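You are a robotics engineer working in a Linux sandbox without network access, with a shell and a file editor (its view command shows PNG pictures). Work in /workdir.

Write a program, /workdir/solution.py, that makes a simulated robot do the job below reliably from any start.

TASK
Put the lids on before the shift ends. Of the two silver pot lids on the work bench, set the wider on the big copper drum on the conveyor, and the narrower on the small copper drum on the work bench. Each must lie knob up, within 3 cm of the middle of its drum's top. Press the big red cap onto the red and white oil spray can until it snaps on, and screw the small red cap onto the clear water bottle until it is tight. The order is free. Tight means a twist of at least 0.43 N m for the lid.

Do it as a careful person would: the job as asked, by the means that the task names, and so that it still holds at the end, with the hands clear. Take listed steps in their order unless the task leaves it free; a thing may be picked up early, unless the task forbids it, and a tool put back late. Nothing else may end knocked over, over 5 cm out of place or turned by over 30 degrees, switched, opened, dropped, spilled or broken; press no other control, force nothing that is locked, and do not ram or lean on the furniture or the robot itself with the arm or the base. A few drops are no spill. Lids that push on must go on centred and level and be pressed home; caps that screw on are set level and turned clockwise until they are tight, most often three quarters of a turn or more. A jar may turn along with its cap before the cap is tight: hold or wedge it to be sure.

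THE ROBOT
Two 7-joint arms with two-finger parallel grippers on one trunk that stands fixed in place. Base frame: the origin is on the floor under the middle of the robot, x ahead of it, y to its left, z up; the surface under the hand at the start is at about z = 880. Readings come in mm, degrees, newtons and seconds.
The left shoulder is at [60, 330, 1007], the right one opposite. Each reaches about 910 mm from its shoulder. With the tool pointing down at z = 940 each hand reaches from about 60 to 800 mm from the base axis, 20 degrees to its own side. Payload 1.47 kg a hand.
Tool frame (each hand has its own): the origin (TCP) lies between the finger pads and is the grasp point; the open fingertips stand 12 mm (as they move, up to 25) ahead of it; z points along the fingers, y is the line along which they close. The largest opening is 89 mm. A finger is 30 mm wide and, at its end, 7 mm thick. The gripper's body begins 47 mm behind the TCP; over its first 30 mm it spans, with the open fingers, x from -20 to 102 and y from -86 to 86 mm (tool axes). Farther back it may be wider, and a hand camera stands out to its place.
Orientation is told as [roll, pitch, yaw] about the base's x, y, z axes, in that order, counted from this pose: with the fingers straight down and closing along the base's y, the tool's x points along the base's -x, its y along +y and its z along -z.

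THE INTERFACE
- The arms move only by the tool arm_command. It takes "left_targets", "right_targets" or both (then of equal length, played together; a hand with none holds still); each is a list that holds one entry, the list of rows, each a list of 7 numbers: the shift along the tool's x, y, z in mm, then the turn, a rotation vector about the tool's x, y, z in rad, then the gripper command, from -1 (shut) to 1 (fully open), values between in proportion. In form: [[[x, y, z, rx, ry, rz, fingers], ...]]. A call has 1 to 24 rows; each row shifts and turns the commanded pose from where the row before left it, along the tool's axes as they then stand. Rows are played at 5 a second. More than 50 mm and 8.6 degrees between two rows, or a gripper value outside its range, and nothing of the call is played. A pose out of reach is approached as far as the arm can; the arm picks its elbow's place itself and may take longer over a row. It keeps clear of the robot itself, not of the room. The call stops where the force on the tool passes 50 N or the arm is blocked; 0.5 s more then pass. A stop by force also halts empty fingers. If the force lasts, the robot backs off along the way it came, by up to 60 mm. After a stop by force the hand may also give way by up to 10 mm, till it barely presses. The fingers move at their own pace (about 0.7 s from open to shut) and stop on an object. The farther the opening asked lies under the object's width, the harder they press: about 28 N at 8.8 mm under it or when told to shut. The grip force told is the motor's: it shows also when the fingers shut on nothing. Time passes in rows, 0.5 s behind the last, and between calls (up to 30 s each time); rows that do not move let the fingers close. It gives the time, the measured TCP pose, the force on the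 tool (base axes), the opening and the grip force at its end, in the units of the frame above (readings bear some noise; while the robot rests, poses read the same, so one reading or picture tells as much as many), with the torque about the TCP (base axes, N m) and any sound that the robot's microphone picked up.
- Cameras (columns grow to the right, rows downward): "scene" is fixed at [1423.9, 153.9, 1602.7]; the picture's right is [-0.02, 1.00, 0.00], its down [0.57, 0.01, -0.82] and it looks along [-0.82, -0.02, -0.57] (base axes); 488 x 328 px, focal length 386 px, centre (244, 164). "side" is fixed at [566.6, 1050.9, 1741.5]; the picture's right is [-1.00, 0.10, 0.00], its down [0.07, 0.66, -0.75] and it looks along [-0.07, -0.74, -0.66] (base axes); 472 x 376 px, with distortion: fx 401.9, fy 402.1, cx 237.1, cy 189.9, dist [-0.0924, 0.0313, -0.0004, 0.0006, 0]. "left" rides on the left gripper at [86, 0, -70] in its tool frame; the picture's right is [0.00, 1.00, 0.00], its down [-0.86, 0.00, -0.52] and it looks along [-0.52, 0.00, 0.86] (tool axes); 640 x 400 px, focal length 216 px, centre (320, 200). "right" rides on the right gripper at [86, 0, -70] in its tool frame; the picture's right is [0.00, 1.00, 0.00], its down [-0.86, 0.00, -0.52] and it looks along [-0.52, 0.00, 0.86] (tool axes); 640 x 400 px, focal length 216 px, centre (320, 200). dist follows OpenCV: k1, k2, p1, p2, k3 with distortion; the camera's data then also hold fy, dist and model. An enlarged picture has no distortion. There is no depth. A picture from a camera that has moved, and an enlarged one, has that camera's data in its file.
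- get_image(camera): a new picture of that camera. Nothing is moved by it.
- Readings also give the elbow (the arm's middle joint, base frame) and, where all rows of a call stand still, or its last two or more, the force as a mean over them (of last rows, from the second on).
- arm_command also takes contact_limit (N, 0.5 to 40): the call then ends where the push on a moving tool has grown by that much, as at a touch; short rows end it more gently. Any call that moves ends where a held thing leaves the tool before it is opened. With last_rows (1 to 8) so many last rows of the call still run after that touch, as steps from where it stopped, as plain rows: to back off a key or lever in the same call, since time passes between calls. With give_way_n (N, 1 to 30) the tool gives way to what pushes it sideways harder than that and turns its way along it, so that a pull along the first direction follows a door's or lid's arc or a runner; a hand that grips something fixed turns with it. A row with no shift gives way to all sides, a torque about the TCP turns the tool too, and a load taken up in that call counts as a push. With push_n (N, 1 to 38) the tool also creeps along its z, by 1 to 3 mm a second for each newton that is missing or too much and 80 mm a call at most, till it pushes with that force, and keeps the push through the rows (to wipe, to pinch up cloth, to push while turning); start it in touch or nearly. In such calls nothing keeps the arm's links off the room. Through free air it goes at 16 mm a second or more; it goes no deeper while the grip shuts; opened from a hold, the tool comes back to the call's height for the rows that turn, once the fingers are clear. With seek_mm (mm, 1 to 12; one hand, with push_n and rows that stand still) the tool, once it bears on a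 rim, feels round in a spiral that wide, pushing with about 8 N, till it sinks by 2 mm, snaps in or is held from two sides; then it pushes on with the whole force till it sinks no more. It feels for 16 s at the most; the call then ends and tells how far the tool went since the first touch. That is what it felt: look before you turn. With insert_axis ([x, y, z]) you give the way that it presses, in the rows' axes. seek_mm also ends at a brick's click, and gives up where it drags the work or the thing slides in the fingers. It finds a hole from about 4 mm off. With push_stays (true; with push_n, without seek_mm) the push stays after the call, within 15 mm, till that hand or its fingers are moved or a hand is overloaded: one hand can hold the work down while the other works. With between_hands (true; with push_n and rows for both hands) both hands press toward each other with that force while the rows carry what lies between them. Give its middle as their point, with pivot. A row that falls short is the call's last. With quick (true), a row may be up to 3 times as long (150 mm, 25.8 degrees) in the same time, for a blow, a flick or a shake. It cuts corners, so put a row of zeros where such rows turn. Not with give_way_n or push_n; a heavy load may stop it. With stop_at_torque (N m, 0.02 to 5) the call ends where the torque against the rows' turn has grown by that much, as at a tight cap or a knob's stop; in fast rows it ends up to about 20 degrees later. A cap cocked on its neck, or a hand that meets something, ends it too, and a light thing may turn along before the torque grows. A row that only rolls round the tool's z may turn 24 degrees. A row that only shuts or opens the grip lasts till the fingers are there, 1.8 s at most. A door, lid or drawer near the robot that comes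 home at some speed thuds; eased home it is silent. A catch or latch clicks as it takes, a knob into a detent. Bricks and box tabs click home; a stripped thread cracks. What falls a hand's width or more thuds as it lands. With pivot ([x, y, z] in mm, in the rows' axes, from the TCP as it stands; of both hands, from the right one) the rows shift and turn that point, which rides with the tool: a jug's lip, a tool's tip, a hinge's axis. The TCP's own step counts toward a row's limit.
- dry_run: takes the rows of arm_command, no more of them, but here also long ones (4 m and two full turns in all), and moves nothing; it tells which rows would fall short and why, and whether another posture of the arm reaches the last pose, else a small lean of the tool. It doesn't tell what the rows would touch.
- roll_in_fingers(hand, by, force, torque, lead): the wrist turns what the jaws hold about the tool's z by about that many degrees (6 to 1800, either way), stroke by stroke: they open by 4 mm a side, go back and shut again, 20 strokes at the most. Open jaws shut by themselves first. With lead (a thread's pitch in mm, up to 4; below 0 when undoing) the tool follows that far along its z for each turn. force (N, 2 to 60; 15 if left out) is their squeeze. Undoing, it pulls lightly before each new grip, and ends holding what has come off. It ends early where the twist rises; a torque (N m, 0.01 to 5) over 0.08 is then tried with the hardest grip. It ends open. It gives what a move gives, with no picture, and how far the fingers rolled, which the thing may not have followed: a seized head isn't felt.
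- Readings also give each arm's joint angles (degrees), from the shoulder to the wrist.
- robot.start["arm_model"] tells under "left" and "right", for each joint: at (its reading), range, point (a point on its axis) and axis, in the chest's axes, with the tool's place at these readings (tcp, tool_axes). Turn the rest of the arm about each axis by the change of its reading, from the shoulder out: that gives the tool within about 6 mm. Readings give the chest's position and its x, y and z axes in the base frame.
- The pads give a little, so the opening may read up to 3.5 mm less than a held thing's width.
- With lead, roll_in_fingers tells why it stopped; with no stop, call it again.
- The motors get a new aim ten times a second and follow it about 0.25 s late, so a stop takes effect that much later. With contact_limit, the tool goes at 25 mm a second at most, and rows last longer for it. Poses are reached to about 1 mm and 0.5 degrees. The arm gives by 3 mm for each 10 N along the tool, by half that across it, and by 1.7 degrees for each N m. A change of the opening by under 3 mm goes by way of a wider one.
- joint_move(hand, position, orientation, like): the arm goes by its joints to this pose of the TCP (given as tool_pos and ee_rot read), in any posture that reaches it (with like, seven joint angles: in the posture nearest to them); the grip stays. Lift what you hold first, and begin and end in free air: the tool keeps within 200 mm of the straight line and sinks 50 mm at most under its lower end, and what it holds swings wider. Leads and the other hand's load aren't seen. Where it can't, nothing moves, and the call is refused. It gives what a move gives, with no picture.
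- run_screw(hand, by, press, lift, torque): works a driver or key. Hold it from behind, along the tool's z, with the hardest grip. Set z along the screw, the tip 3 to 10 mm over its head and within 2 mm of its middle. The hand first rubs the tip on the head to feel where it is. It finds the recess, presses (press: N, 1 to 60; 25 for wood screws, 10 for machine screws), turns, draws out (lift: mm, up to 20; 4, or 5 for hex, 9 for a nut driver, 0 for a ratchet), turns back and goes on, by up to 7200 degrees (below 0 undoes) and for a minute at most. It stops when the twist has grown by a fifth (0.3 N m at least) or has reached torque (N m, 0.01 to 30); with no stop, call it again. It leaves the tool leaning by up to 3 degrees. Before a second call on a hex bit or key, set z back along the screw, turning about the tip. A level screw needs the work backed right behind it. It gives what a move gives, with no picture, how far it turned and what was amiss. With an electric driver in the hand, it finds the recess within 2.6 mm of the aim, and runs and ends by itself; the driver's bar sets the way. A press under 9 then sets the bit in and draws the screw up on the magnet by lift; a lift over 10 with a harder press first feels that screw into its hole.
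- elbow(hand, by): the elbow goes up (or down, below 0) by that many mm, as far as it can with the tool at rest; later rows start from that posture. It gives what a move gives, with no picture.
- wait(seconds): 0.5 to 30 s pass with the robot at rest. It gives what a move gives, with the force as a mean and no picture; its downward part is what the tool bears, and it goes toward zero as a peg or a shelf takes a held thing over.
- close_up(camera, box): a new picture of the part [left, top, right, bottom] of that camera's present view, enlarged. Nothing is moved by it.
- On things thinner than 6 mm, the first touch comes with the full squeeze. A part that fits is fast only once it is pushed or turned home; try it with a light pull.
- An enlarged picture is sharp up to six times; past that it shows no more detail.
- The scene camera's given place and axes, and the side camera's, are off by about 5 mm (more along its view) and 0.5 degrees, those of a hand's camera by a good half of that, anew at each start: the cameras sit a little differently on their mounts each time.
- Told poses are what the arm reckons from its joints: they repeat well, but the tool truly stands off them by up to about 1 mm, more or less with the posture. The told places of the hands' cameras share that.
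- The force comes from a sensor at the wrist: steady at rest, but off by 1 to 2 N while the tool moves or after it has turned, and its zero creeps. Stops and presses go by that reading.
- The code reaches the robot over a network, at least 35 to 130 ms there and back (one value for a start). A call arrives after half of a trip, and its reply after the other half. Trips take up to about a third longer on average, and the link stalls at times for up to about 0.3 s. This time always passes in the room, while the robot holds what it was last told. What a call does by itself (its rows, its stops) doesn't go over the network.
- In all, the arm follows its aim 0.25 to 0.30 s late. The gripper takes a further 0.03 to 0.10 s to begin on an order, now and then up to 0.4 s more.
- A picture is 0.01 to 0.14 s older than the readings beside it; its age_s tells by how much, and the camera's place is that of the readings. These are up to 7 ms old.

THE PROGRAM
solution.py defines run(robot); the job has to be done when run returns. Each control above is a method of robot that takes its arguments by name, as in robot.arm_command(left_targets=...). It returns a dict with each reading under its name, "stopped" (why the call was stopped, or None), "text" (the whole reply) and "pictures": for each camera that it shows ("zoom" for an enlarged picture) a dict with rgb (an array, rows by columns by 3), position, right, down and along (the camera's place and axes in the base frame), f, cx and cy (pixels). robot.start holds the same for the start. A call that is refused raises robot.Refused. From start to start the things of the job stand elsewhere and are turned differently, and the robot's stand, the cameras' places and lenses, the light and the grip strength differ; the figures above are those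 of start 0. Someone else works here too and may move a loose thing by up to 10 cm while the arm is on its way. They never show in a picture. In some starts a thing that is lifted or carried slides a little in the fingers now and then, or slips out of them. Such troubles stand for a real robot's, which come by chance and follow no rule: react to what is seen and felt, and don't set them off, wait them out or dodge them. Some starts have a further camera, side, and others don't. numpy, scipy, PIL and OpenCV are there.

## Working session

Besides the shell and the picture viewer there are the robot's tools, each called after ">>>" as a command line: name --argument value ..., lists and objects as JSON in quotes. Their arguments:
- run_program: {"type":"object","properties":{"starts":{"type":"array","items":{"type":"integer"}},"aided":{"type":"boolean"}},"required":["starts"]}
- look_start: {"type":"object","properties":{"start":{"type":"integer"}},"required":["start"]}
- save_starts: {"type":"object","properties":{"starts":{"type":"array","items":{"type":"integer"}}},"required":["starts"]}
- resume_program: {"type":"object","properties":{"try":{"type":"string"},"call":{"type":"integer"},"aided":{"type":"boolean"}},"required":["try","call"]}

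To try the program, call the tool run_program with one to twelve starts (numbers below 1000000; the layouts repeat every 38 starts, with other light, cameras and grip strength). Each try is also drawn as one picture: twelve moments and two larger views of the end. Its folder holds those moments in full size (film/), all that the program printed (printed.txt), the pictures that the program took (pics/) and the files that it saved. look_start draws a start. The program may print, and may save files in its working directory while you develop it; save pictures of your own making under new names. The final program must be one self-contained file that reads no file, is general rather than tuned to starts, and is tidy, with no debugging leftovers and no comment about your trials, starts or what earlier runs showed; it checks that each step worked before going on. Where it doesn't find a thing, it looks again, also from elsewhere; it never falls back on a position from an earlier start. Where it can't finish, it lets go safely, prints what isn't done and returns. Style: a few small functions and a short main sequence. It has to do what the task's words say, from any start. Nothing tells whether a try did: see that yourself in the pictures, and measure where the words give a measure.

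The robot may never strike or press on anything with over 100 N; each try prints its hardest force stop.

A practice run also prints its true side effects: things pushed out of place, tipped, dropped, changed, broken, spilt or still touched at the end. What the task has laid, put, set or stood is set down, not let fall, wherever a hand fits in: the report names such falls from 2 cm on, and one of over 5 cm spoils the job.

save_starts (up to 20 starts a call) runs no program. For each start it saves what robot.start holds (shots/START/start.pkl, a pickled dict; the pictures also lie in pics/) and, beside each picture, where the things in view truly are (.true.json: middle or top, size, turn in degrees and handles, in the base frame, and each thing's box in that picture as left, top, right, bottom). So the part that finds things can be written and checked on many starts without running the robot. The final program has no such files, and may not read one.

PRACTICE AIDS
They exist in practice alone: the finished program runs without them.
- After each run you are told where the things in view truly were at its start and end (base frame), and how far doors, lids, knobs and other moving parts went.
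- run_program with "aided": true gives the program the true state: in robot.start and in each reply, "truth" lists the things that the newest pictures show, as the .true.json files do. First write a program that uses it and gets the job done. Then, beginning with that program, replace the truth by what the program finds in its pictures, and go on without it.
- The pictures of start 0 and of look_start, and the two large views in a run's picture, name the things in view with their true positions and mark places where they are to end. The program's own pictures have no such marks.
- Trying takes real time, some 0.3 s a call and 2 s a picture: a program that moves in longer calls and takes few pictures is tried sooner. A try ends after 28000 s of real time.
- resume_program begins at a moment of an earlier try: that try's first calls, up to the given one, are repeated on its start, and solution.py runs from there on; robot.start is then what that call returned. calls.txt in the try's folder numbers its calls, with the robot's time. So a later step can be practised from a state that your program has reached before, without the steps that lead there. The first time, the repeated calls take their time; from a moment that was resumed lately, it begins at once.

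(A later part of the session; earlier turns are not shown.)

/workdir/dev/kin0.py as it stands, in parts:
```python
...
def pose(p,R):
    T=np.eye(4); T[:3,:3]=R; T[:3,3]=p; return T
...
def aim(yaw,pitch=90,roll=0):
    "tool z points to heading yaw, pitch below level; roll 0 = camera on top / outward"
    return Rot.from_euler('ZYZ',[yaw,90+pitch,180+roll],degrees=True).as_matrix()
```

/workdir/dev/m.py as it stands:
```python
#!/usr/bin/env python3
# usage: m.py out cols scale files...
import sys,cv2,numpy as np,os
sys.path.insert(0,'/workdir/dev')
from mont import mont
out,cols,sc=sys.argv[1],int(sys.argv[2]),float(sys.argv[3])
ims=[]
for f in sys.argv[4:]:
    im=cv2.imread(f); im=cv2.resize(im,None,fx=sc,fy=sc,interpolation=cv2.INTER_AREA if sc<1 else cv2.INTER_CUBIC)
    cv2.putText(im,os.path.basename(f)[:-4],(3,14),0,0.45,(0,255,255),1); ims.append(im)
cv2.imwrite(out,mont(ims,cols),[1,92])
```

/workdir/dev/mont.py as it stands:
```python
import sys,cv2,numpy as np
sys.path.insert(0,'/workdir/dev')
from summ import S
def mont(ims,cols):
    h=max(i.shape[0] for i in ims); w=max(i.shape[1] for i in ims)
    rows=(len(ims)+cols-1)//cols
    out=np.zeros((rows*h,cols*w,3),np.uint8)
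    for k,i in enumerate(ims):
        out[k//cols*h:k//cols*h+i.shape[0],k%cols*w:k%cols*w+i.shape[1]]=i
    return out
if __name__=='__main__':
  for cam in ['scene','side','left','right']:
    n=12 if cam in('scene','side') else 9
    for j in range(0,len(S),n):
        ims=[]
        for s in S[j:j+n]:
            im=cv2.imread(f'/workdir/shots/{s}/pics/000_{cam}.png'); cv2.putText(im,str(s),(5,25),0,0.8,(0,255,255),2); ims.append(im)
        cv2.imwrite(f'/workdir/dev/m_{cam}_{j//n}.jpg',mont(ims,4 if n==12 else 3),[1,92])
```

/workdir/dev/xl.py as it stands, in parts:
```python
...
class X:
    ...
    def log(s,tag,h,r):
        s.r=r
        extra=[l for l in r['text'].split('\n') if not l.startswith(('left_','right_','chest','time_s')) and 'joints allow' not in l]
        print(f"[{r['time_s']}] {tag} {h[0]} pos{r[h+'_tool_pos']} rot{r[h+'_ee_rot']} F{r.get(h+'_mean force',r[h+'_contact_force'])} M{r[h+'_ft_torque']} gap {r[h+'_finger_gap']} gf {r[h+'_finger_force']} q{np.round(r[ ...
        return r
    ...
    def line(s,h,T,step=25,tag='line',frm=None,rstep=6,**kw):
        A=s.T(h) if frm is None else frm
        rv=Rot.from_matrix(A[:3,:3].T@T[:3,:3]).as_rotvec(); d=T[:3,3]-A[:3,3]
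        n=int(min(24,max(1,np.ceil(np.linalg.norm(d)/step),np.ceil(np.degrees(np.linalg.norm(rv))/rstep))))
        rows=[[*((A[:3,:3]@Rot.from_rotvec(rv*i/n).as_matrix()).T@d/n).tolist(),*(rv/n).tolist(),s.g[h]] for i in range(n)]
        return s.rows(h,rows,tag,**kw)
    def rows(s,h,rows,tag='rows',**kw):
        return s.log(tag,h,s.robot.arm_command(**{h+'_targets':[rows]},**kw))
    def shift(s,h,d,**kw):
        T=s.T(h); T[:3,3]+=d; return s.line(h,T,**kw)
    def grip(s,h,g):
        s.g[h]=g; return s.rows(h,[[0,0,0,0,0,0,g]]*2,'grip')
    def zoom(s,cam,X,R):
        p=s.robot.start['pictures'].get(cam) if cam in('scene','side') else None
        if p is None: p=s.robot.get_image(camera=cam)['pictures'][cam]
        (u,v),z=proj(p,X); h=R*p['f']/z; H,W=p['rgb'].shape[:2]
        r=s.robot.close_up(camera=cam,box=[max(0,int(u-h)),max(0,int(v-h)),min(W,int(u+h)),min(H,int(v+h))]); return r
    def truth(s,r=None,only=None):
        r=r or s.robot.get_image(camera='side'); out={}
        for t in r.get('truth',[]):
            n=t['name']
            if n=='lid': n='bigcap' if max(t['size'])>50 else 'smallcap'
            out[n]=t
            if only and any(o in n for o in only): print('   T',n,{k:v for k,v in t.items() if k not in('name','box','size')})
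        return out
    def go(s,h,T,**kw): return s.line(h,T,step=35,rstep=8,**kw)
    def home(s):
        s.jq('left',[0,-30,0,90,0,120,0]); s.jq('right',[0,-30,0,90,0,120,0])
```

```bash
cd /workdir; grep -v smallcap runs/006_start0/printed.txt | head -32 | cut -c1-260; P=runs/006_start0/pics; dev/m.py dev/v.jpg 4 0.75 $(ls $P/*.png | grep -v 000_)
```

```text
[3.6] jq l pos[292.9, 330.3, 1278.6] rot[0.0, 0.1, -179.9] F[3.0, 0.5, -0.4] M[-0.08, 0.44, -0.02] gap 88.8 gf 0.1 q[0, -30, 0, 90, 0, 120, 0]  
[7.1] jq r pos[292.3, -330.4, 1278.7] rot[0.0, 0.3, -180.0] F[0.2, -0.2, -0.1] M[0.03, 0.04, 0.02] gap 88.8 gf 0.0 q[-1, -30, 0, 90, 0, 120, 0]  
[9.5] line l pos[245.8, 512.2, 1050.1] rot[0.2, -0.3, -149.9] F[2.7, 0.4, -0.2] M[-0.07, 0.42, 0.0] gap 88.8 gf 0.1 q[-15, -47, -20, 139, -14, 87, 2]  
   T small pot lid {'centre': [247.0, 512.0, 911.0], 'yaw': 134.0, 'tilt': 0, 'foot_top_z': [880.0, 942.0], 'handles': [[247.0, 512.0, 934.0]]}
[10.6] line l pos[247.7, 511.8, 984.6] rot[-0.3, 0.1, -150.0] F[2.6, 0.4, -0.4] M[-0.05, 0.38, -0.01] gap 88.8 gf 0.1 q[-16, -48, -22, 150, -17, 76, 3]  
   T small pot lid {'centre': [247.0, 512.0, 911.0], 'yaw': 134.0, 'tilt': 0, 'foot_top_z': [880.0, 942.0], 'handles': [[247.0, 512.0, 934.0]]}
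[12.0] grip l pos[247.6, 511.7, 984.6] rot[-0.3, 0.1, -150.0] F[2.72, 0.74, -0.65] M[-0.15, 0.43, -0.01] gap 62.0 gf 0.1 q[-16, -48, -22, 150, -17, 76, 3]  
[14.6] line l pos[247.3, 512.0, 935.4] rot[0.2, -0.2, -150.0] F[0.0, -0.2, 0.4] M[0.04, 0.0, 0.0] gap 62.0 gf 0.0 q[-17, -46, -24, 157, -18, 68, 3]  
[15.7] wait l pos[247.3, 512.0, 935.4] rot[0.2, -0.1, -150.0] F[0.19, -0.06, 0.27] M[0.02, 0.03, 0.0] gap 62.0 gf 0.1 q[-17, -46, -24, 157, -18, 68, 3]  
[17.1] grip l pos[247.2, 511.9, 935.4] rot[0.1, -0.1, -150.0] F[0.12, -0.08, 0.46] M[0.1, -0.06, 0.0] gap 37.2 gf 27.3 q[-17, -46, -24, 157, -18, 68, 3]  
[18.1] line l pos[247.4, 512.2, 965.5] rot[0.2, 0.0, -150.0] F[0.1, 0.1, -2.7] M[0.0, 0.0, -0.01] gap 37.2 gf 27.8 q[-17, -47, -23, 153, -17, 73, 3]  
[19.2] wait l pos[247.4, 512.4, 965.3] rot[0.2, 0.0, -150.0] F[-0.04, -0.15, -2.52] M[0.02, 0.0, -0.01] gap 37.2 gf 28.3 q[-17, -47, -23, 153, -17, 73, 3]  
[21.0] line l pos[247.5, 511.5, 1095.7] rot[0.1, -0.1, -150.1] F[0.1, -0.2, -2.3] M[0.03, 0.04, -0.01] gap 37.2 gf 27.6 q[-14, -45, -18, 131, -13, 93, 2]  
   T small pot lid {'centre': [247.0, 511.0, 1072.0], 'yaw': 134.0, 'tilt': 0, 'foot_top_z': [1041.0, 1103.0], 'handles': [[247.0, 511.0, 1095.0]]}
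[24.0] line l pos[559.7, 450.4, 1089.2] rot[-0.2, 0.1, -150.1] F[-0.2, -0.4, -2.7] M[0.06, 0.0, -0.01] gap 37.2 gf 27.9 q[-4, 7, -10, 88, 1, 85, 16]  
   T small pot lid {'centre': [560.0, 451.0, 1066.0], 'yaw': 134.0, 'tilt': 0, 'foot_top_z': [1034.0, 1098.0], 'handles': [[560.0, 450.0, 1089.0]]}
[26.6] line l pos[560.4, 450.4, 1054.9] rot[0.1, 0.3, -150.1] F[-0.1, -0.1, -1.9] M[0.04, -0.08, -0.01] gap 37.2 gf 27.3 q[-4, 7, -10, 95, 1, 78, 16] stopped in row 2 (left hand): the force on the tool changed by as much as was asked; the commanded pose now li
[28.0] grip l pos[559.4, 450.4, 1055.1] rot[0.1, 0.3, -150.1] F[-0.1, 0.0, -0.37] M[0.02, -0.04, 0.0] gap 66.4 gf 0.1 q[-4, 7, -10, 95, 1, 78, 16]  
[29.5] line l pos[559.6, 450.3, 1153.9] rot[0.1, 0.3, -150.0] F[0.0, 0.0, -0.1] M[0.0, -0.01, 0.0] gap 66.4 gf 0.0 q[-5, 10, -10, 73, 2, 96, 15]  
   T small pot lid {'centre': [560.0, 451.0, 1031.0], 'yaw': 134.0, 'tilt': 0, 'foot_top_z': [1000.0, 1062.0], 'handles': [[560.0, 451.0, 1054.0]]}
[32.8] line l pos[329.4, 79.6, 1151.1] rot[0.0, 0.1, 159.8] F[0.0, 0.1, 0.0] M[0.0, -0.01, 0.0] gap 66.4 gf 0.0 q[20, -20, 18, 106, 6, 94, 16]  
[34.8] line l pos[330.0, 80.8, 1050.0] rot[0.3, -0.3, 110.3] F[-0.6, 0.1, -0.1] M[-0.02, -0.08, 0.0] gap 66.4 gf 0.1 q[28, -22, 12, 124, 5, 78, -31]  
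   T penetrating oil can {'centre': [421.0, 53.0, 961.0], 'yaw': -5.0, 'tilt': 0, 'foot_top_z': [880.0, 1041.0]}
   T bigcap {'centre': [330.0, 80.0, 903.0], 'yaw': -90.0, 'tilt': 0, 'foot_top_z': [880.0, 925.0]}
[36.4] grip l pos[329.9, 80.8, 1050.2] rot[0.3, -0.3, 110.3] F[-0.58, -0.06, 0.24] M[0.04, -0.11, -0.01] gap 88.8 gf 0.0 q[28, -22, 12, 124, 5, 78, -31]  
[37.6] line l pos[330.1, 79.6, 973.8] rot[-0.2, 0.0, 113.7] F[0.1, -0.3, 0.6] M[0.04, -0.01, -0.01] gap 88.8 gf 0.1 q[28, -20, 14, 136, 5, 64, -28]  
[40.7] line l pos[330.3, 79.9, 914.4] rot[-0.1, 0.1, 114.2] F[0.1, 0.3, 0.3] M[-0.03, 0.03, 0.01] gap 88.8 gf 0.0 q[28, -16, 14, 142, 5, 53, -27]  
[42.1] grip l pos[330.3, 80.0, 914.3] rot[-0.1, 0.1, 114.2] F[0.23, 0.06, 0.21] M[0.0, 0.07, 0.01] gap 65.9 gf 27.5 q[28, -16, 14, 142, 5, 53, -27]  
[44.3] line l pos[330.8, 80.7, 1104.0] rot[-0.1, 0.0, 114.3] F[-0.1, -0.2, -0.1] M[0.03, -0.02, 0.01] gap 65.9 gf 27.4 q[27, -22, 12, 115, 4, 86, -28]  
   T penetrating oil can {'centre': [421.0, 53.0, 961.0], 'yaw': -5.0, 'tilt': 0, 'foot_top_z': [880.0, 1041.0]}
   T bigcap {'centre': [331.0, 81.0, 1093.0], 'yaw': -90.0, 'tilt': 0, 'foot_top_z': [1070.0, 1115.0]}
[45.8] line l pos[420.7, 53.0, 1089.7] rot[0.1, -0.1, 113.8] F[0.0, -0.2, -0.2] M[0.03, 0.01, 0.01] gap 65.9 gf 27.9 q[25, -5, 12, 102, 1, 83, -30]  
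```

View /workdir/dev/v.jpg

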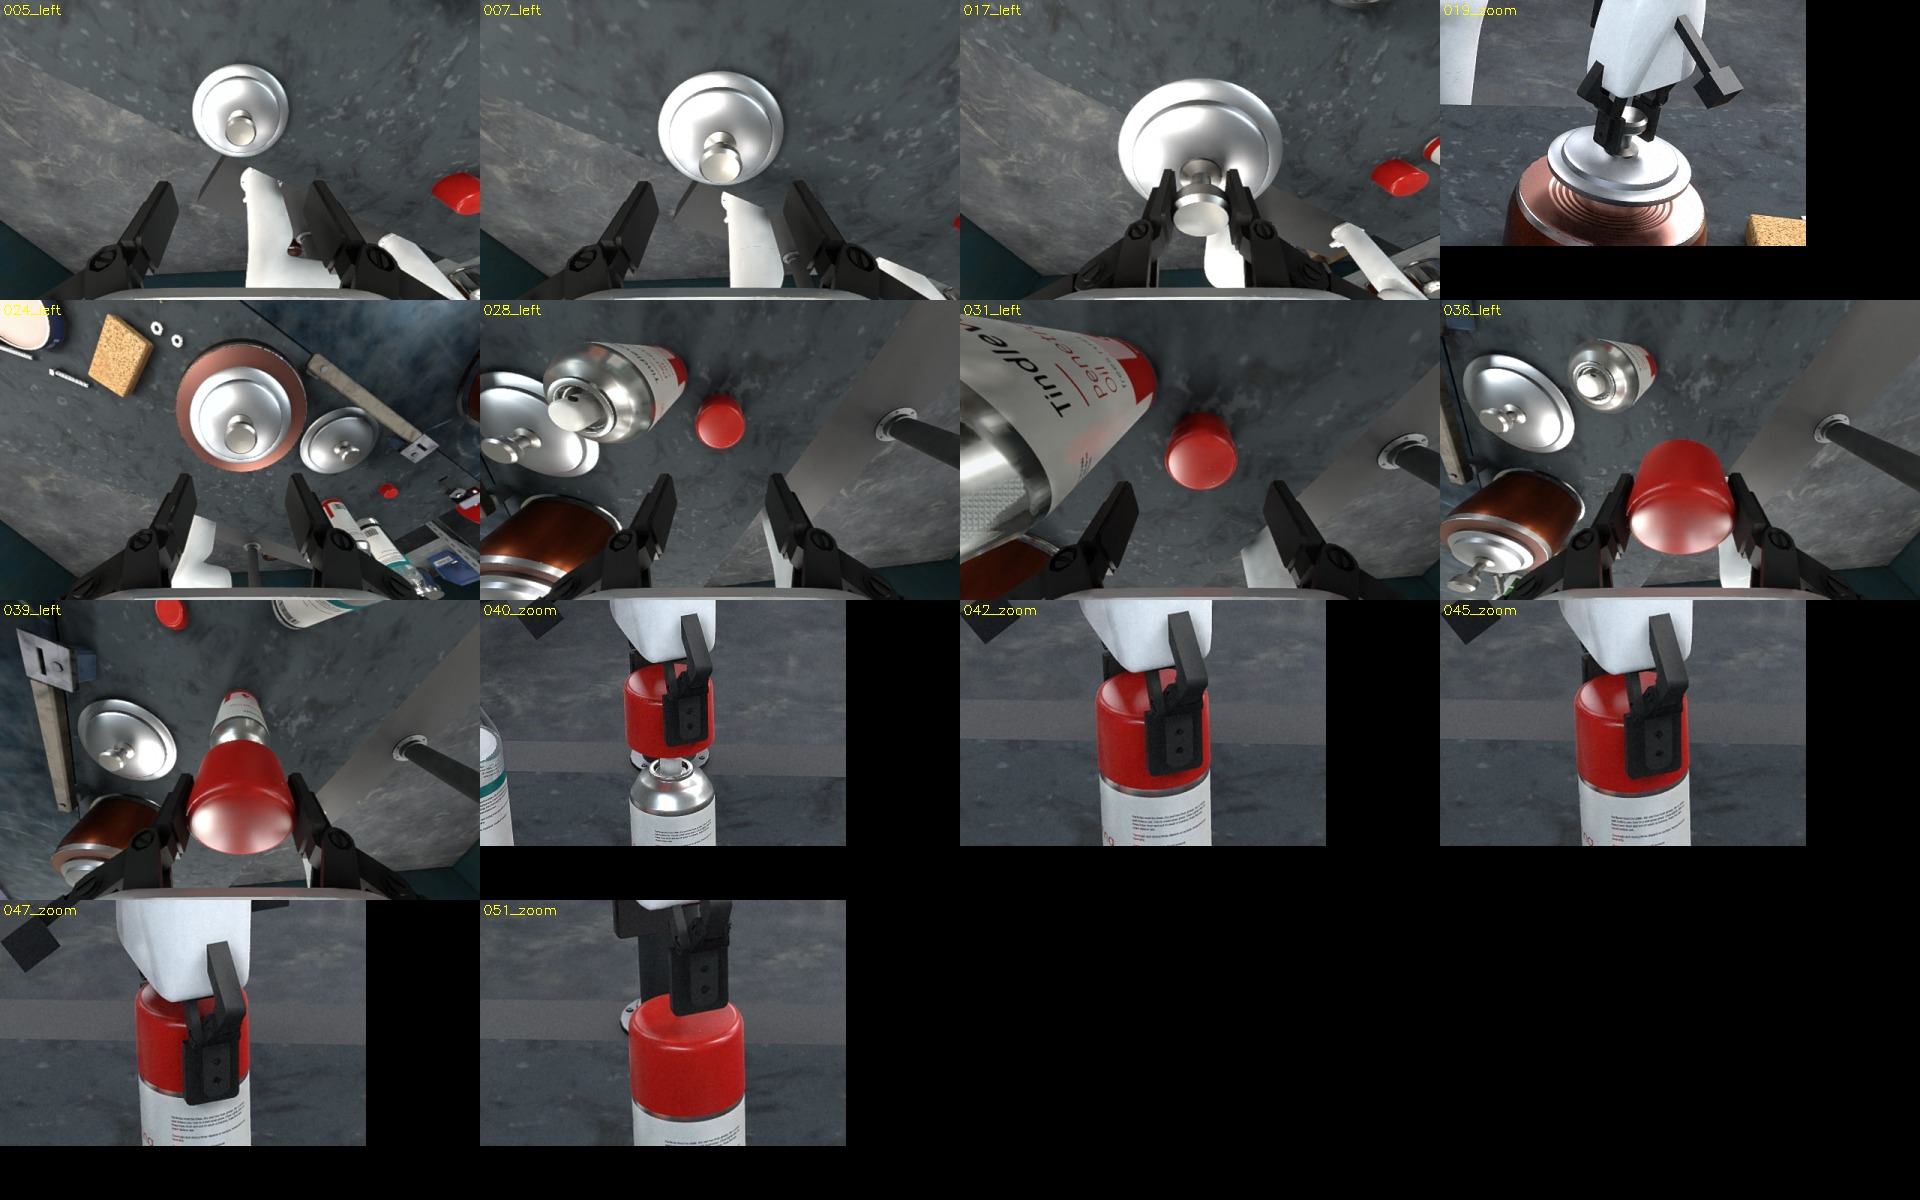

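```bash
cd /workdir && tail -10 runs/006_start0/calls.txt; cat > solution.py <<'E'
import sys; sys.path.insert(0,'/workdir/dev')
from xl import *
def run(robot):
    x=X(robot); h='left'; print(robot.start.keys())
    x.grip(h,1)
    x.truth(None,['can'])
    x.log('wait',h,robot.wait(seconds=1))
    x.rows(h,[[0,0,0,0,0,0,1]]*2)
    x.truth(None,['can'])
    for i in range(4):
        x.rows(h,[[0,0,-10,0,0,0,1]])
        x.truth(None,['can'])
E
```

```text
33 46.1 s close_up
34 48.9 s arm_command
35 49.0 s close_up
36 51.2 s arm_command
37 51.3 s close_up
38 53.6 s arm_command
39 53.7 s close_up
40 55.8 s arm_command
41 57.2 s arm_command
42 57.3 s close_up
```

>>> resume_program --try "006_start0" --call 38 --aided true

```text
start 0: the program ran to its end; ended at 62 s after 13 calls; force stops 0; side effects: lubricant can/cap is still touched; picture: runs/007_start0/film.png
truly, at the start (base frame, mm): metal lid middle [587.0, 201.0, 911.0], turned -81.0 degrees; second copper drum top top [895.0, 4.0, 1024.0], turned -127.0 degrees; small pot lid middle [247.0, 512.0, 911.0], turned 134.0 degrees; drum small top top [560.0, 450.0, 1000.0], turned -130.0 degrees; penetrating oil can middle [421.0, 53.0, 961.0], turned -5.0 degrees; rinse water bottle middle [410.0, -113.0, 1001.0], turned 39.0 degrees; lid middle [330.0, 80.0, 903.0], turned -90.0 degrees; small copper drum middle [560.0, 450.0, 940.0], turned -90.0 degrees; lid middle [550.0, -30.0, 891.0], turned -90.0 degrees
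truly, at the end (base frame, mm): metal lid middle [587.0, 201.0, 911.0], turned -81.0 degrees; second copper drum top top [895.0, 4.0, 1024.0], turned -127.0 degrees; small pot lid middle [560.0, 451.0, 1031.0], turned 134.0 degrees; drum small top top [560.0, 450.0, 1000.0], turned -130.0 degrees; penetrating oil can middle [438.0, 60.0, 964.0], turned -6.0 degrees; rinse water bottle middle [410.0, -113.0, 1001.0], turned 39.0 degrees; lid middle [431.0, 57.0, 1035.0], turned -90.0 degrees; lid middle [550.0, -30.0, 891.0], turned -90.0 degrees; small copper drum middle [560.0, 450.0, 940.0], turned -90.0 degrees
dict_keys(['stopped', 'text', 'time_s', 'left_tool_pos', 'left_ee_rot', 'left_contact_force', 'left_mean force', 'left_ft_torque', 'left_finger_gap', 'left_finger_force', 'left_joint angles', 'left_elbow', 'right_tool_pos', 'right_ee_rot', 'right_contact_force', 'right_mean force', 'right_ft_torque', 'right_finger_gap', 'right_finger_force', 'right_joint angles', 'right_elbow', "left joints allow a turn about the tool's z of", 'chest position', 'chest axes', 'truth', 'pictures', 'arm_model'])
[55.8] grip l pos[422.6, 50.7, 1026.2] rot[-1.0, 1.1, 113.9] F[-0.13, -0.03, -1.41] M[-0.05, 0.13, 0.0] gap 88.3 gf 0.0 q[25, -5, 12, 113, 1, 71, -29]  
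   T penetrating oil can {'centre': [438.0, 59.0, 964.0], 'yaw': -6.0, 'tilt': 6, 'foot_top_z': [879.0, 1049.0]}
[57.5] wait l pos[422.6, 50.7, 1027.0] rot[-1.2, 1.1, 113.9] F[0.85, 0.36, 0.63] M[-0.02, -0.03, 0.0] gap 88.8 gf 0.0 q[25, -5, 12, 113, 1, 70, -29]  
[58.6] rows l pos[422.6, 50.7, 1027.0] rot[-1.2, 1.1, 113.9] F[0.9, 0.43, 0.74] M[-0.03, 0.0, 0.0] gap 88.8 gf 0.3 q[25, -5, 12, 113, 1, 70, -29]  
   T penetrating oil can {'centre': [438.0, 59.0, 964.0], 'yaw': -6.0, 'tilt': 6, 'foot_top_z': [879.0, 1049.0]}
[59.5] rows l pos[421.3, 52.5, 1015.4] rot[-0.1, 0.2, 113.9] F[1.5, 0.5, 3.9] M[0.02, -0.05, 0.01] gap 88.8 gf 0.8 q[25, -4, 12, 114, 1, 70, -29]  
   T penetrating oil can {'centre': [436.0, 59.0, 964.0], 'yaw': -6.0, 'tilt': 7, 'foot_top_z': [879.0, 1050.0]}
[60.5] rows l pos[420.2, 52.7, 1022.5] rot[0.1, 0.0, 113.9] F[0.9, -0.1, 0.1] M[0.03, 0.09, 0.0] gap 88.8 gf 0.2 q[25, -5, 12, 113, 1, 72, -30]  
   T penetrating oil can {'centre': [436.0, 59.0, 964.0], 'yaw': -6.0, 'tilt': 7, 'foot_top_z': [879.0, 1049.0]}
[61.4] rows l pos[420.6, 53.1, 1032.9] rot[0.1, 0.1, 113.9] F[0.6, 0.0, 0.2] M[0.01, 0.02, 0.0] gap 88.8 gf 0.0 q[25, -5, 12, 111, 1, 73, -30]  
   T penetrating oil can {'centre': [437.0, 60.0, 964.0], 'yaw': -6.0, 'tilt': 6, 'foot_top_z': [879.0, 1049.0]}
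[62.3] rows l pos[420.7, 53.0, 1043.1] rot[0.1, 0.1, 113.9] F[0.5, -0.3, 0.0] M[0.06, -0.02, 0.0] gap 88.8 gf 0.2 q[25, -5, 12, 110, 1, 75, -30]  
   T penetrating oil can {'centre': [438.0, 60.0, 964.0], 'yaw': -6.0, 'tilt': 6, 'foot_top_z': [879.0, 1049.0]}
```

```bash
cd /workdir
cat > solution.py <<'E'
import sys; sys.path.insert(0,'/workdir/dev')
from xl import *
def run(robot):
    x=X(robot); h='left'
    for off in ([8,0],[0,5],[-3,0]):
        t=x.truth(None,['can','bigcap']); c=np.array(t['penetrating oil can']['centre'])
        x.go(h,pose([c[0]+off[0],c[1]+off[1],1085],aim(-66)))
        x.shift(h,[0,0,-45],contact_limit=4)
        x.truth(None,['can','bigcap'])
        if off[0]>=0: x.shift(h,[0,0,40])
    for f in (8,12,16,20):
        x.rows(h,[[0,0,2,0,0,0,-1]]*6,contact_limit=f)
        x.truth(None,['can','bigcap'])
    x.grip(h,1)
    x.shift(h,[0,0,80])
    x.truth(None,['can','bigcap'])
E
sed -i "s/r\['stopped'\] or '',extra or ''/(r['stopped'] or '')[:75],[e for e in extra if e!=r['stopped']] or ''/" dev/xl.py
```

```text
(no output)
```

>>> resume_program --try "006_start0" --call 33 --aided true

```text
start 0: the program ran to its end; ended at 70 s after 25 calls; force stops 0; side effects: none; picture: runs/008_start0/film.png
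truly, at the start (base frame, mm): metal lid middle [587.0, 201.0, 911.0], turned -81.0 degrees; second copper drum top top [895.0, 4.0, 1024.0], turned -127.0 degrees; small pot lid middle [247.0, 512.0, 911.0], turned 134.0 degrees; drum small top top [560.0, 450.0, 1000.0], turned -130.0 degrees; penetrating oil can middle [421.0, 53.0, 961.0], turned -5.0 degrees; rinse water bottle middle [410.0, -113.0, 1001.0], turned 39.0 degrees; lid middle [330.0, 80.0, 903.0], turned -90.0 degrees; small copper drum middle [560.0, 450.0, 940.0], turned -90.0 degrees; lid middle [550.0, -30.0, 891.0], turned -90.0 degrees
truly, at the end (base frame, mm): metal lid middle [587.0, 201.0, 911.0], turned -81.0 degrees; second copper drum top top [895.0, 4.0, 1024.0], turned -127.0 degrees; small pot lid middle [560.0, 451.0, 1031.0], turned 134.0 degrees; drum small top top [560.0, 450.0, 1000.0], turned -130.0 degrees; penetrating oil can middle [421.0, 52.0, 961.0], turned -6.0 degrees; rinse water bottle middle [410.0, -113.0, 1001.0], turned 39.0 degrees; lid middle [421.0, 52.0, 1033.0], turned -90.0 degrees; lid middle [550.0, -30.0, 891.0], turned -90.0 degrees; small copper drum middle [560.0, 450.0, 940.0], turned -90.0 degrees
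 in row 2 (left hand): the force on the tool changed by as much as w 
   T penetrating oil can {'centre': [422.0, 52.0, 961.0], 'yaw': -6.0, 'tilt': 0, 'foot_top_z': [880.0, 1042.0]}
   T bigcap {'centre': [422.0, 53.0, 1034.0], 'yaw': -90.0, 'tilt': 1, 'foot_top_z': [1011.0, 1057.0]}
[60.7] rows l pos[421.9, 52.3, 1044.3] rot[-0.1, -0.2, 114.0] F[0.5, 0.0, -1.1] M[0.12, 0.01, -0.01] gap 65.9 gf 27.4 q[25, -5, 12, 109, 1, 75, -29] stopped in row 5 (left hand): the force on the tool changed by as much as w ['heard: snap']
   T penetrating oil can {'centre': [422.0, 53.0, 961.0], 'yaw': -6.0, 'tilt': 0, 'foot_top_z': [880.0, 1042.0]}
   T bigcap {'centre': [422.0, 53.0, 1033.0], 'yaw': -90.0, 'tilt': 0, 'foot_top_z': [1010.0, 1056.0]}
[62.7] rows l pos[421.5, 52.1, 1044.4] rot[-0.1, 0.4, 114.0] F[0.1, 0.4, 0.7] M[0.01, -0.04, 0.01] gap 65.9 gf 28.5 q[25, -5, 12, 110, 1, 75, -30] stopped in row 6 (left hand): the force on the tool changed by as much as w 
   T penetrating oil can {'centre': [422.0, 52.0, 961.0], 'yaw': -6.0, 'tilt': 0, 'foot_top_z': [880.0, 1042.0]}
   T bigcap {'centre': [422.0, 52.0, 1033.0], 'yaw': -90.0, 'tilt': 0, 'foot_top_z': [1010.0, 1056.0]}
[64.9] rows l pos[421.2, 52.2, 1044.5] rot[-0.2, 0.8, 113.9] F[-0.3, 0.4, 0.6] M[0.0, 0.03, 0.0] gap 65.9 gf 28.1 q[25, -5, 12, 110, 1, 74, -30] stopped in row 6 (left hand): the force on the tool changed by as much as w 
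   T penetrating oil can {'centre': [421.0, 52.0, 961.0], 'yaw': -6.0, 'tilt': 0, 'foot_top_z': [880.0, 1042.0]}
   T bigcap {'centre': [421.0, 52.0, 1033.0], 'yaw': -90.0, 'tilt': 0, 'foot_top_z': [1010.0, 1056.0]}
[66.8] rows l pos[421.4, 52.0, 1044.4] rot[-0.2, 0.6, 113.9] F[-3.5, 2.9, 18.5] M[0.06, 0.15, 0.0] gap 65.9 gf 27.9 q[25, -5, 12, 110, 1, 74, -30]  
   T penetrating oil can {'centre': [422.0, 52.0, 961.0], 'yaw': -6.0, 'tilt': 0, 'foot_top_z': [880.0, 1042.0]}
   T bigcap {'centre': [422.0, 52.0, 1033.0], 'yaw': -90.0, 'tilt': 0, 'foot_top_z': [1010.0, 1056.0]}
[68.6] grip l pos[421.4, 52.0, 1044.2] rot[-0.2, 0.6, 113.9] F[-0.05, 0.25, 0.08] M[-0.01, 0.02, 0.0] gap 88.8 gf 0.1 q[25, -5, 12, 110, 1, 74, -30]  
[70.2] line l pos[421.5, 52.4, 1112.5] rot[0.0, 0.0, 113.9] F[-0.3, 0.0, -0.2] M[0.01, -0.04, 0.0] gap 88.8 gf 0.1 q[25, -4, 12, 97, 1, 86, -29]  
   T penetrating oil can {'centre': [421.0, 52.0, 961.0], 'yaw': -6.0, 'tilt': 0, 'foot_top_z': [880.0, 1041.0]}
   T bigcap {'centre': [421.0, 52.0, 1033.0], 'yaw': -90.0, 'tilt': 0, 'foot_top_z': [1010.0, 1056.0]}
```

```bash
cd /workdir; head -24 runs/008_start0/printed.txt | cut -c1-170
cat > solution.py <<'E'
import sys; sys.path.insert(0,'/workdir/dev')
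from xl import *
def run(robot):
    x=X(robot); h='right'
    x.home()
    x.go(h,pose([600,-230,1200],aim(0)))
    x.go(h,pose([600,-230,1020],aim(0)))
    t=x.truth(robot.get_image(camera=h),['smallcap','bottle'])
    p=np.array(t['smallcap']['centre'])
    x.grip(h,0.3)
    x.go(h,pose(p+[0,0,60],aim(0)))
    t=x.truth(robot.get_image(camera=h),['smallcap','bottle'])
    p=np.array(t['smallcap']['centre'])
    x.line(h,pose(p+[0,0,16],aim(0)),contact_limit=6)
    x.grip(h,-1)
    x.shift(h,[0,0,280])
    t=x.truth(robot.get_image(camera=h),['smallcap','bottle'])
    b=np.array(t['rinse water bottle']['centre'])
    x.go(h,pose([b[0],b[1],1190],aim(0)))
    t=x.truth(robot.get_image(camera=h),['smallcap','bottle'])
    b=np.array(t['rinse water bottle']['centre'])
    R=aim(-75,8); g=np.array([b[0],b[1],1000])-4*R[:,2]
    x.go('left',pose(g-90*R[:,2]+[0,0,230],R))
    x.go('left',pose(g-90*R[:,2],R))
    x.truth(robot.get_image(camera='left'),['bottle'])
    x.line('left',pose(g,R),contact_limit=5)
    x.truth(robot.get_image(camera='left'),['bottle'])
    x.grip('left',-1)
    t=x.truth(robot.get_image(camera='left'),['bottle'])
    b=np.array(t['rinse water bottle']['centre'])
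    x.go(h,pose([b[0],b[1],1165],aim(0)))
    robot.get_image(camera=h); robot.get_image(camera='left')
    x.zoom('scene',b+[0,0,80],160)
    x.shift(h,[0,0,-45],contact_limit=4)
    x.truth(x.zoom('scene',b+[0,0,120],60),['smallcap','bottle'])
    robot.get_image(camera='left')
    x.log('roll',h,robot.roll_in_fingers(hand=h,by=900,lead=3,torque=0.55))
    x.truth(robot.get_image(camera='left'),['smallcap','bottle'])
    robot.get_image(camera=h)
    x.grip(h,-1)
    for i in range(4):
        x.rows(h,[[0,0,0,0,0,0.02,-1]]*2+[[0,0,0,0,0,0,-1]]*2); print(x.r['left_ft_torque'])
    x.truth(robot.get_image(camera='left'),['smallcap','bottle'])
E
```

```text
   T penetrating oil can {'centre': [421.0, 53.0, 961.0], 'yaw': -5.0, 'tilt': 0, 'foot_top_z': [880.0, 1041.0]}
   T bigcap {'centre': [421.0, 53.0, 1078.0], 'yaw': -91.0, 'tilt': 0, 'foot_top_z': [1055.0, 1101.0]}
[47.3] line l pos[429.1, 53.2, 1084.7] rot[-0.1, 0.3, 114.1] F[0.0, 0.1, 0.1] M[-0.01, 0.02, 0.01] gap 65.9 gf 27.5 q[25, -4, 11, 102, 1, 82, -30]  
[49.7] line l pos[428.3, 52.7, 1051.2] rot[-0.1, 0.2, 114.1] F[-0.3, -0.1, -0.3] M[0.02, -0.04, -0.01] gap 65.9 gf 27.8 q[25, -4, 12, 107, 1, 76, -30] stopped in row 2 (l
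   T penetrating oil can {'centre': [424.0, 53.0, 961.0], 'yaw': -5.0, 'tilt': 0, 'foot_top_z': [880.0, 1041.0]}
   T bigcap {'centre': [428.0, 53.0, 1040.0], 'yaw': -90.0, 'tilt': 0, 'foot_top_z': [1017.0, 1063.0]}
[50.8] line l pos[429.1, 52.7, 1090.8] rot[-0.1, 0.2, 114.1] F[0.1, 0.1, -0.7] M[0.01, 0.02, 0.0] gap 65.9 gf 27.8 q[25, -4, 12, 100, 1, 83, -30]  
   T penetrating oil can {'centre': [424.0, 53.0, 961.0], 'yaw': -5.0, 'tilt': 0, 'foot_top_z': [880.0, 1041.0]}
   T bigcap {'centre': [429.0, 53.0, 1080.0], 'yaw': -90.0, 'tilt': 0, 'foot_top_z': [1057.0, 1103.0]}
[51.7] line l pos[423.6, 58.2, 1086.3] rot[0.3, 0.1, 114.0] F[0.1, -0.1, -0.2] M[0.03, 0.02, 0.0] gap 65.9 gf 27.8 q[25, -5, 11, 103, 1, 82, -30]  
[54.3] line l pos[424.4, 57.1, 1047.9] rot[0.3, 0.4, 113.9] F[0.3, 0.2, -0.1] M[-0.03, 0.05, -0.01] gap 65.9 gf 28.0 q[25, -5, 11, 109, 2, 76, -30] stopped in row 2 (left
   T penetrating oil can {'centre': [424.0, 53.0, 961.0], 'yaw': -5.0, 'tilt': 0, 'foot_top_z': [880.0, 1041.0]}
   T bigcap {'centre': [424.0, 57.0, 1036.0], 'yaw': -90.0, 'tilt': 1, 'foot_top_z': [1013.0, 1060.0]}
[55.5] line l pos[423.7, 58.0, 1087.7] rot[0.1, -0.1, 114.0] F[0.5, 0.0, -0.6] M[0.0, 0.07, -0.01] gap 65.9 gf 27.6 q[25, -5, 12, 102, 1, 83, -30]  
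   T penetrating oil can {'centre': [424.0, 53.0, 961.0], 'yaw': -5.0, 'tilt': 0, 'foot_top_z': [880.0, 1041.0]}
   T bigcap {'centre': [424.0, 58.0, 1077.0], 'yaw': -90.0, 'tilt': 1, 'foot_top_z': [1053.0, 1100.0]}
[56.4] line l pos[421.3, 52.5, 1085.7] rot[0.1, -0.1, 113.9] F[0.5, 0.3, -0.4] M[-0.06, 0.08, 0.0] gap 65.9 gf 27.8 q[25, -4, 12, 102, 1, 82, -29]  
[59.1] line l pos[421.8, 52.5, 1045.9] rot[-0.2, 0.0, 114.0] F[1.0, 0.2, 1.6] M[0.03, -0.04, 0.0] gap 65.9 gf 27.7 q[25, -5, 12, 109, 1, 75, -29] stopped in row 2 (left h
   T penetrating oil can {'centre': [422.0, 52.0, 961.0], 'yaw': -6.0, 'tilt': 0, 'foot_top_z': [880.0, 1042.0]}
   T bigcap {'centre': [422.0, 53.0, 1034.0], 'yaw': -90.0, 'tilt': 1, 'foot_top_z': [1011.0, 1057.0]}
[60.7] rows l pos[421.9, 52.3, 1044.3] rot[-0.1, -0.2, 114.0] F[0.5, 0.0, -1.1] M[0.12, 0.01, -0.01] gap 65.9 gf 27.4 q[25, -5, 12, 109, 1, 75, -29] stopped in row 5 (lef
   T penetrating oil can {'centre': [422.0, 53.0, 961.0], 'yaw': -6.0, 'tilt': 0, 'foot_top_z': [880.0, 1042.0]}
   T bigcap {'centre': [422.0, 53.0, 1033.0], 'yaw': -90.0, 'tilt': 0, 'foot_top_z': [1010.0, 1056.0]}
[62.7] rows l pos[421.5, 52.1, 1044.4] rot[-0.1, 0.4, 114.0] F[0.1, 0.4, 0.7] M[0.01, -0.04, 0.01] gap 65.9 gf 28.5 q[25, -5, 12, 110, 1, 75, -30] stopped in row 6 (left 
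```

>>> run_program --starts '[2]' --aided true

```text
start 2: the program ran to its end; ended at 98 s after 37 calls; force stops 0; side effects: water bottle/cap is still touched; picture: runs/009_start2/film.png
truly, at the start (base frame, mm): metal lid middle [604.0, -40.0, 911.0], turned 169.0 degrees; second copper drum top top [930.0, -160.0, 1024.0], turned 69.0 degrees; small pot lid middle [330.0, 288.0, 911.0], turned -68.0 degrees; drum small top top [568.0, 248.0, 1000.0], turned 45.0 degrees; penetrating oil can middle [339.0, -17.0, 961.0], turned -175.0 degrees; rinse water bottle middle [413.0, -323.0, 1001.0], turned -127.0 degrees; lid middle [380.0, -120.0, 903.0], turned -90.0 degrees; lid middle [600.0, -230.0, 891.0], turned -90.0 degrees; small copper drum middle [568.0, 248.0, 940.0], turned 85.0 degrees
truly, at the end (base frame, mm): metal lid middle [604.0, -40.0, 911.0], turned 169.0 degrees; second copper drum top top [930.0, -160.0, 1024.0], turned 69.0 degrees; small pot lid middle [330.0, 288.0, 911.0], turned -68.0 degrees; drum small top top [568.0, 248.0, 1000.0], turned 45.0 degrees; penetrating oil can middle [338.0, -27.0, 961.0], turned -173.0 degrees; rinse water bottle middle [413.0, -321.0, 1001.0], turned 128.0 degrees; lid middle [413.0, -321.0, 1116.0], turned 68.0 degrees; lid middle [380.0, -120.0, 903.0], turned -90.0 degrees
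of base, trunk or arm so far: 65 N', 'stops so far: 2']
[36.8] line r pos[413.1, -323.2, 1148.9] rot[0.0, -0.1, -180.0] F[0.3, 0.1, 0.4] M[-0.01, 0.04, 0.0] gap 34.3 gf 27.9 q[-1, -22, 2, 108, 1, 94, 0] stopped in row 2 (right hand): the force on the tool changed by as much as  ['hardest press of base, trunk or arm so far: 65 N', 'stops so far: 2']
   T rinse water bottle {'centre': [413.0, -323.0, 1001.0], 'yaw': -127.0, 'tilt': 0, 'foot_top_z': [880.0, 1123.0]}
   T smallcap {'centre': [414.0, -323.0, 1134.0], 'yaw': -90.0, 'tilt': 0, 'foot_top_z': [1123.0, 1145.0]}
[90.5] roll r pos[412.9, -321.3, 1144.3] rot[0.4, 0.3, -0.7] F[0.46, 0.39, -0.88] M[-0.09, 0.07, -0.04] gap 51.2 gf 0.1 q[-46, -28, 34, 109, 16, 96, 166]  ['hardest press of base, trunk or arm so far: 65 N', 'stops so far: 2', 'fingers rolled: 900.0', 'strokes: 6']
   T rinse water bottle {'centre': [413.0, -321.0, 1001.0], 'yaw': 137.0, 'tilt': 0, 'foot_top_z': [880.0, 1123.0]}
   T smallcap {'centre': [413.0, -321.0, 1116.0], 'yaw': 77.0, 'tilt': 0, 'foot_top_z': [1105.0, 1127.0]}
[91.9] grip r pos[412.9, -321.3, 1144.3] rot[0.3, 0.3, -0.6] F[0.52, 0.32, -0.87] M[-0.09, 0.11, -0.04] gap 34.3 gf 27.7 q[-46, -28, 34, 109, 15, 96, 166]  ['hardest press of base, trunk or arm so far: 65 N', 'stops so far: 2']
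[93.3] rows r pos[412.9, -321.3, 1144.3] rot[0.3, 0.3, -2.7] F[0.5, 0.35, -0.94] M[-0.06, 0.08, 0.0] gap 34.3 gf 28.6 q[-47, -28, 34, 109, 16, 96, 168]  ['hardest press of base, trunk or arm so far: 65 N', 'stops so far: 2']
[-0.01, 0.01, -0.06]
[94.7] rows r pos[413.0, -321.5, 1144.3] rot[0.3, 0.3, -4.8] F[0.44, 0.22, -1.07] M[-0.08, 0.08, -0.01] gap 34.3 gf 27.9 q[-47, -28, 34, 109, 16, 96, 170]  ['hardest press of base, trunk or arm so far: 65 N', 'stops so far: 2']
[0.01, 0.01, -0.03]
[96.1] rows r pos[413.0, -321.5, 1144.3] rot[0.3, 0.3, -7.4] F[0.46, 0.39, -0.98] M[-0.09, 0.09, 0.01] gap 34.3 gf 27.4 q[-48, -29, 34, 109, 16, 96, 172]  ['hardest press of base, trunk or arm so far: 65 N', 'stops so far: 2']
[0.0, 0.0, -0.03]
[97.5] rows r pos[413.0, -321.6, 1144.3] rot[0.3, 0.3, -9.6] F[0.56, -0.14, -1.11] M[-0.1, 0.07, -0.03] gap 34.3 gf 27.9 q[-51, -30, 36, 109, 17, 96, 173]  ['hardest press of base, trunk or arm so far: 65 N', 'stops so far: 2']
[-0.01, 0.0, -0.02]
   T rinse water bottle {'centre': [413.0, -321.0, 1001.0], 'yaw': 128.0, 'tilt': 0, 'foot_top_z': [880.0, 1123.0]}
   T smallcap {'centre': [413.0, -321.0, 1116.0], 'yaw': 68.0, 'tilt': 0, 'foot_top_z': [1105.0, 1127.0]}
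```

```bash
cd /workdir; grep -v '   T ' runs/009_start2/printed.txt | head -16 | cut -c1-330;  P=runs/009_start2/pics; dev/m.py dev/v.jpg 4 0.7 $(ls $P/*.png | grep -v 000_ | sed -n '2p;4p;7,11p;13p')
```

```text
[3.4] jq l pos[292.9, 330.0, 1278.7] rot[0.1, 0.1, -179.9] F[-1.4, 3.9, 1.9] M[-0.48, -0.14, -0.07] gap 88.8 gf 0.1 q[-1, -30, 0, 90, 0, 120, 0]  
[6.5] jq r pos[293.0, -330.2, 1278.8] rot[-0.1, 0.2, 179.9] F[-0.5, -0.5, 0.8] M[0.08, -0.1, 0.04] gap 88.8 gf 0.1 q[0, -30, 0, 90, 0, 120, 0]  
[10.0] line r pos[599.8, -230.0, 1199.4] rot[-0.1, 0.0, -180.0] F[-0.5, 0.1, 0.7] M[0.0, -0.1, 0.03] gap 88.8 gf 0.0 q[7, 31, 7, 34, -4, 115, 12]  
[11.9] line r pos[598.2, -230.5, 1019.3] rot[0.4, -0.2, -180.0] F[-0.6, -0.2, 0.6] M[0.03, -0.1, 0.03] gap 88.8 gf 0.1 q[4, 14, 7, 91, -2, 76, 12]  
[14.1] grip r pos[598.8, -230.6, 1019.2] rot[0.4, -0.2, -180.0] F[-0.35, -0.1, 0.76] M[0.05, -0.06, 0.04] gap 58.1 gf 0.1 q[4, 14, 7, 91, -2, 76, 12]  
[15.1] line r pos[600.9, -229.8, 952.2] rot[-0.2, 0.1, -179.9] F[-0.3, 0.0, 1.3] M[0.02, -0.08, 0.03] gap 58.1 gf 0.1 q[4, 16, 7, 99, -2, 65, 12]  
[17.6] line r pos[599.3, -230.0, 905.3] rot[-0.2, 0.0, -179.9] F[0.1, 0.0, 0.3] M[0.01, 0.0, 0.0] gap 58.1 gf 0.1 q[4, 18, 7, 104, -2, 58, 12]  
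[19.0] grip r pos[599.1, -230.2, 906.0] rot[-0.2, 0.0, -179.9] F[0.08, 0.01, -0.05] M[0.0, 0.04, 0.0] gap 34.3 gf 27.5 q[4, 18, 7, 104, -2, 58, 12]  
[22.0] line r pos[599.4, -228.5, 1185.1] rot[0.0, -0.2, -180.0] F[-0.1, 0.0, -0.2] M[0.01, -0.02, 0.0] gap 34.3 gf 27.8 q[7, 26, 7, 45, -3, 109, 12]  
[24.0] line r pos[413.1, -323.1, 1189.8] rot[0.0, -0.1, 180.0] F[0.1, 0.0, -0.1] M[0.01, 0.02, 0.0] gap 34.3 gf 27.9 q[-1, -19, 2, 99, 0, 100, 1]  
[28.2] line l pos[389.0, -233.1, 1242.0] rot[2.1, 81.7, 107.0] F[-1.6, 4.2, 0.5] M[0.09, 0.05, -0.02] gap 88.8 gf 0.1 q[50, -1, 10, 103, 106, 15, -108]  
[30.3] line l pos[393.1, -238.0, 1059.4] rot[-15.3, 84.6, 89.8] F[-1.7, 4.4, 0.2] M[0.07, 0.03, -0.02] gap 88.8 gf 0.1 q[48, 9, 8, 117, 146, 35, -155] stopped in row 7 (left hand): the arm was blocked (hand on something outsid ['the left wrist leant on something, up to 68 N', 'hardest press of base, trunk or arm so far: 65 N', '
[32.5] line l pos[400.3, -267.1, 1069.2] rot[-31.2, 86.0, 73.7] F[-0.2, 0.0, 0.1] M[0.02, 0.0, 0.03] gap 88.8 gf 0.1 q[49, 14, 8, 111, 147, 34, -157] stopped in row 2 (left hand): the arm was blocked (hand on something outsid ['the left wrist leant on something, up to 56 N', 'hardest press of base, trunk or arm so far: 65 N', 's
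[34.1] grip l pos[400.4, -267.4, 1068.0] rot[-28.5, 85.8, 76.4] F[0.12, 0.06, 0.34] M[0.04, 0.01, -0.02] gap 0.0 gf 22.6 q[49, 14, 8, 110, 147, 34, -157]  ['the left wrist leant on something, up to 5 N', 'hardest press of base, trunk or arm so far: 65 N', 'stops so far: 2']
[35.0] line r pos[413.0, -322.8, 1165.5] rot[0.0, -0.1, -180.0] F[0.1, 0.0, 0.0] M[0.01, 0.02, 0.0] gap 34.3 gf 27.9 q[-1, -21, 2, 105, 1, 96, 0]  ['hardest press of base, trunk or arm so far: 65 N', 'stops so far: 2']
[36.8] line r pos[413.1, -323.2, 1148.9] rot[0.0, -0.1, -180.0] F[0.3, 0.1, 0.4] M[-0.01, 0.04, 0.0] gap 34.3 gf 27.9 q[-1, -22, 2, 108, 1, 94, 0] stopped in row 2 (right hand): the force on the tool changed by as much as  ['hardest press of base, trunk or arm so far: 65 N', 'stops so far: 2']
```

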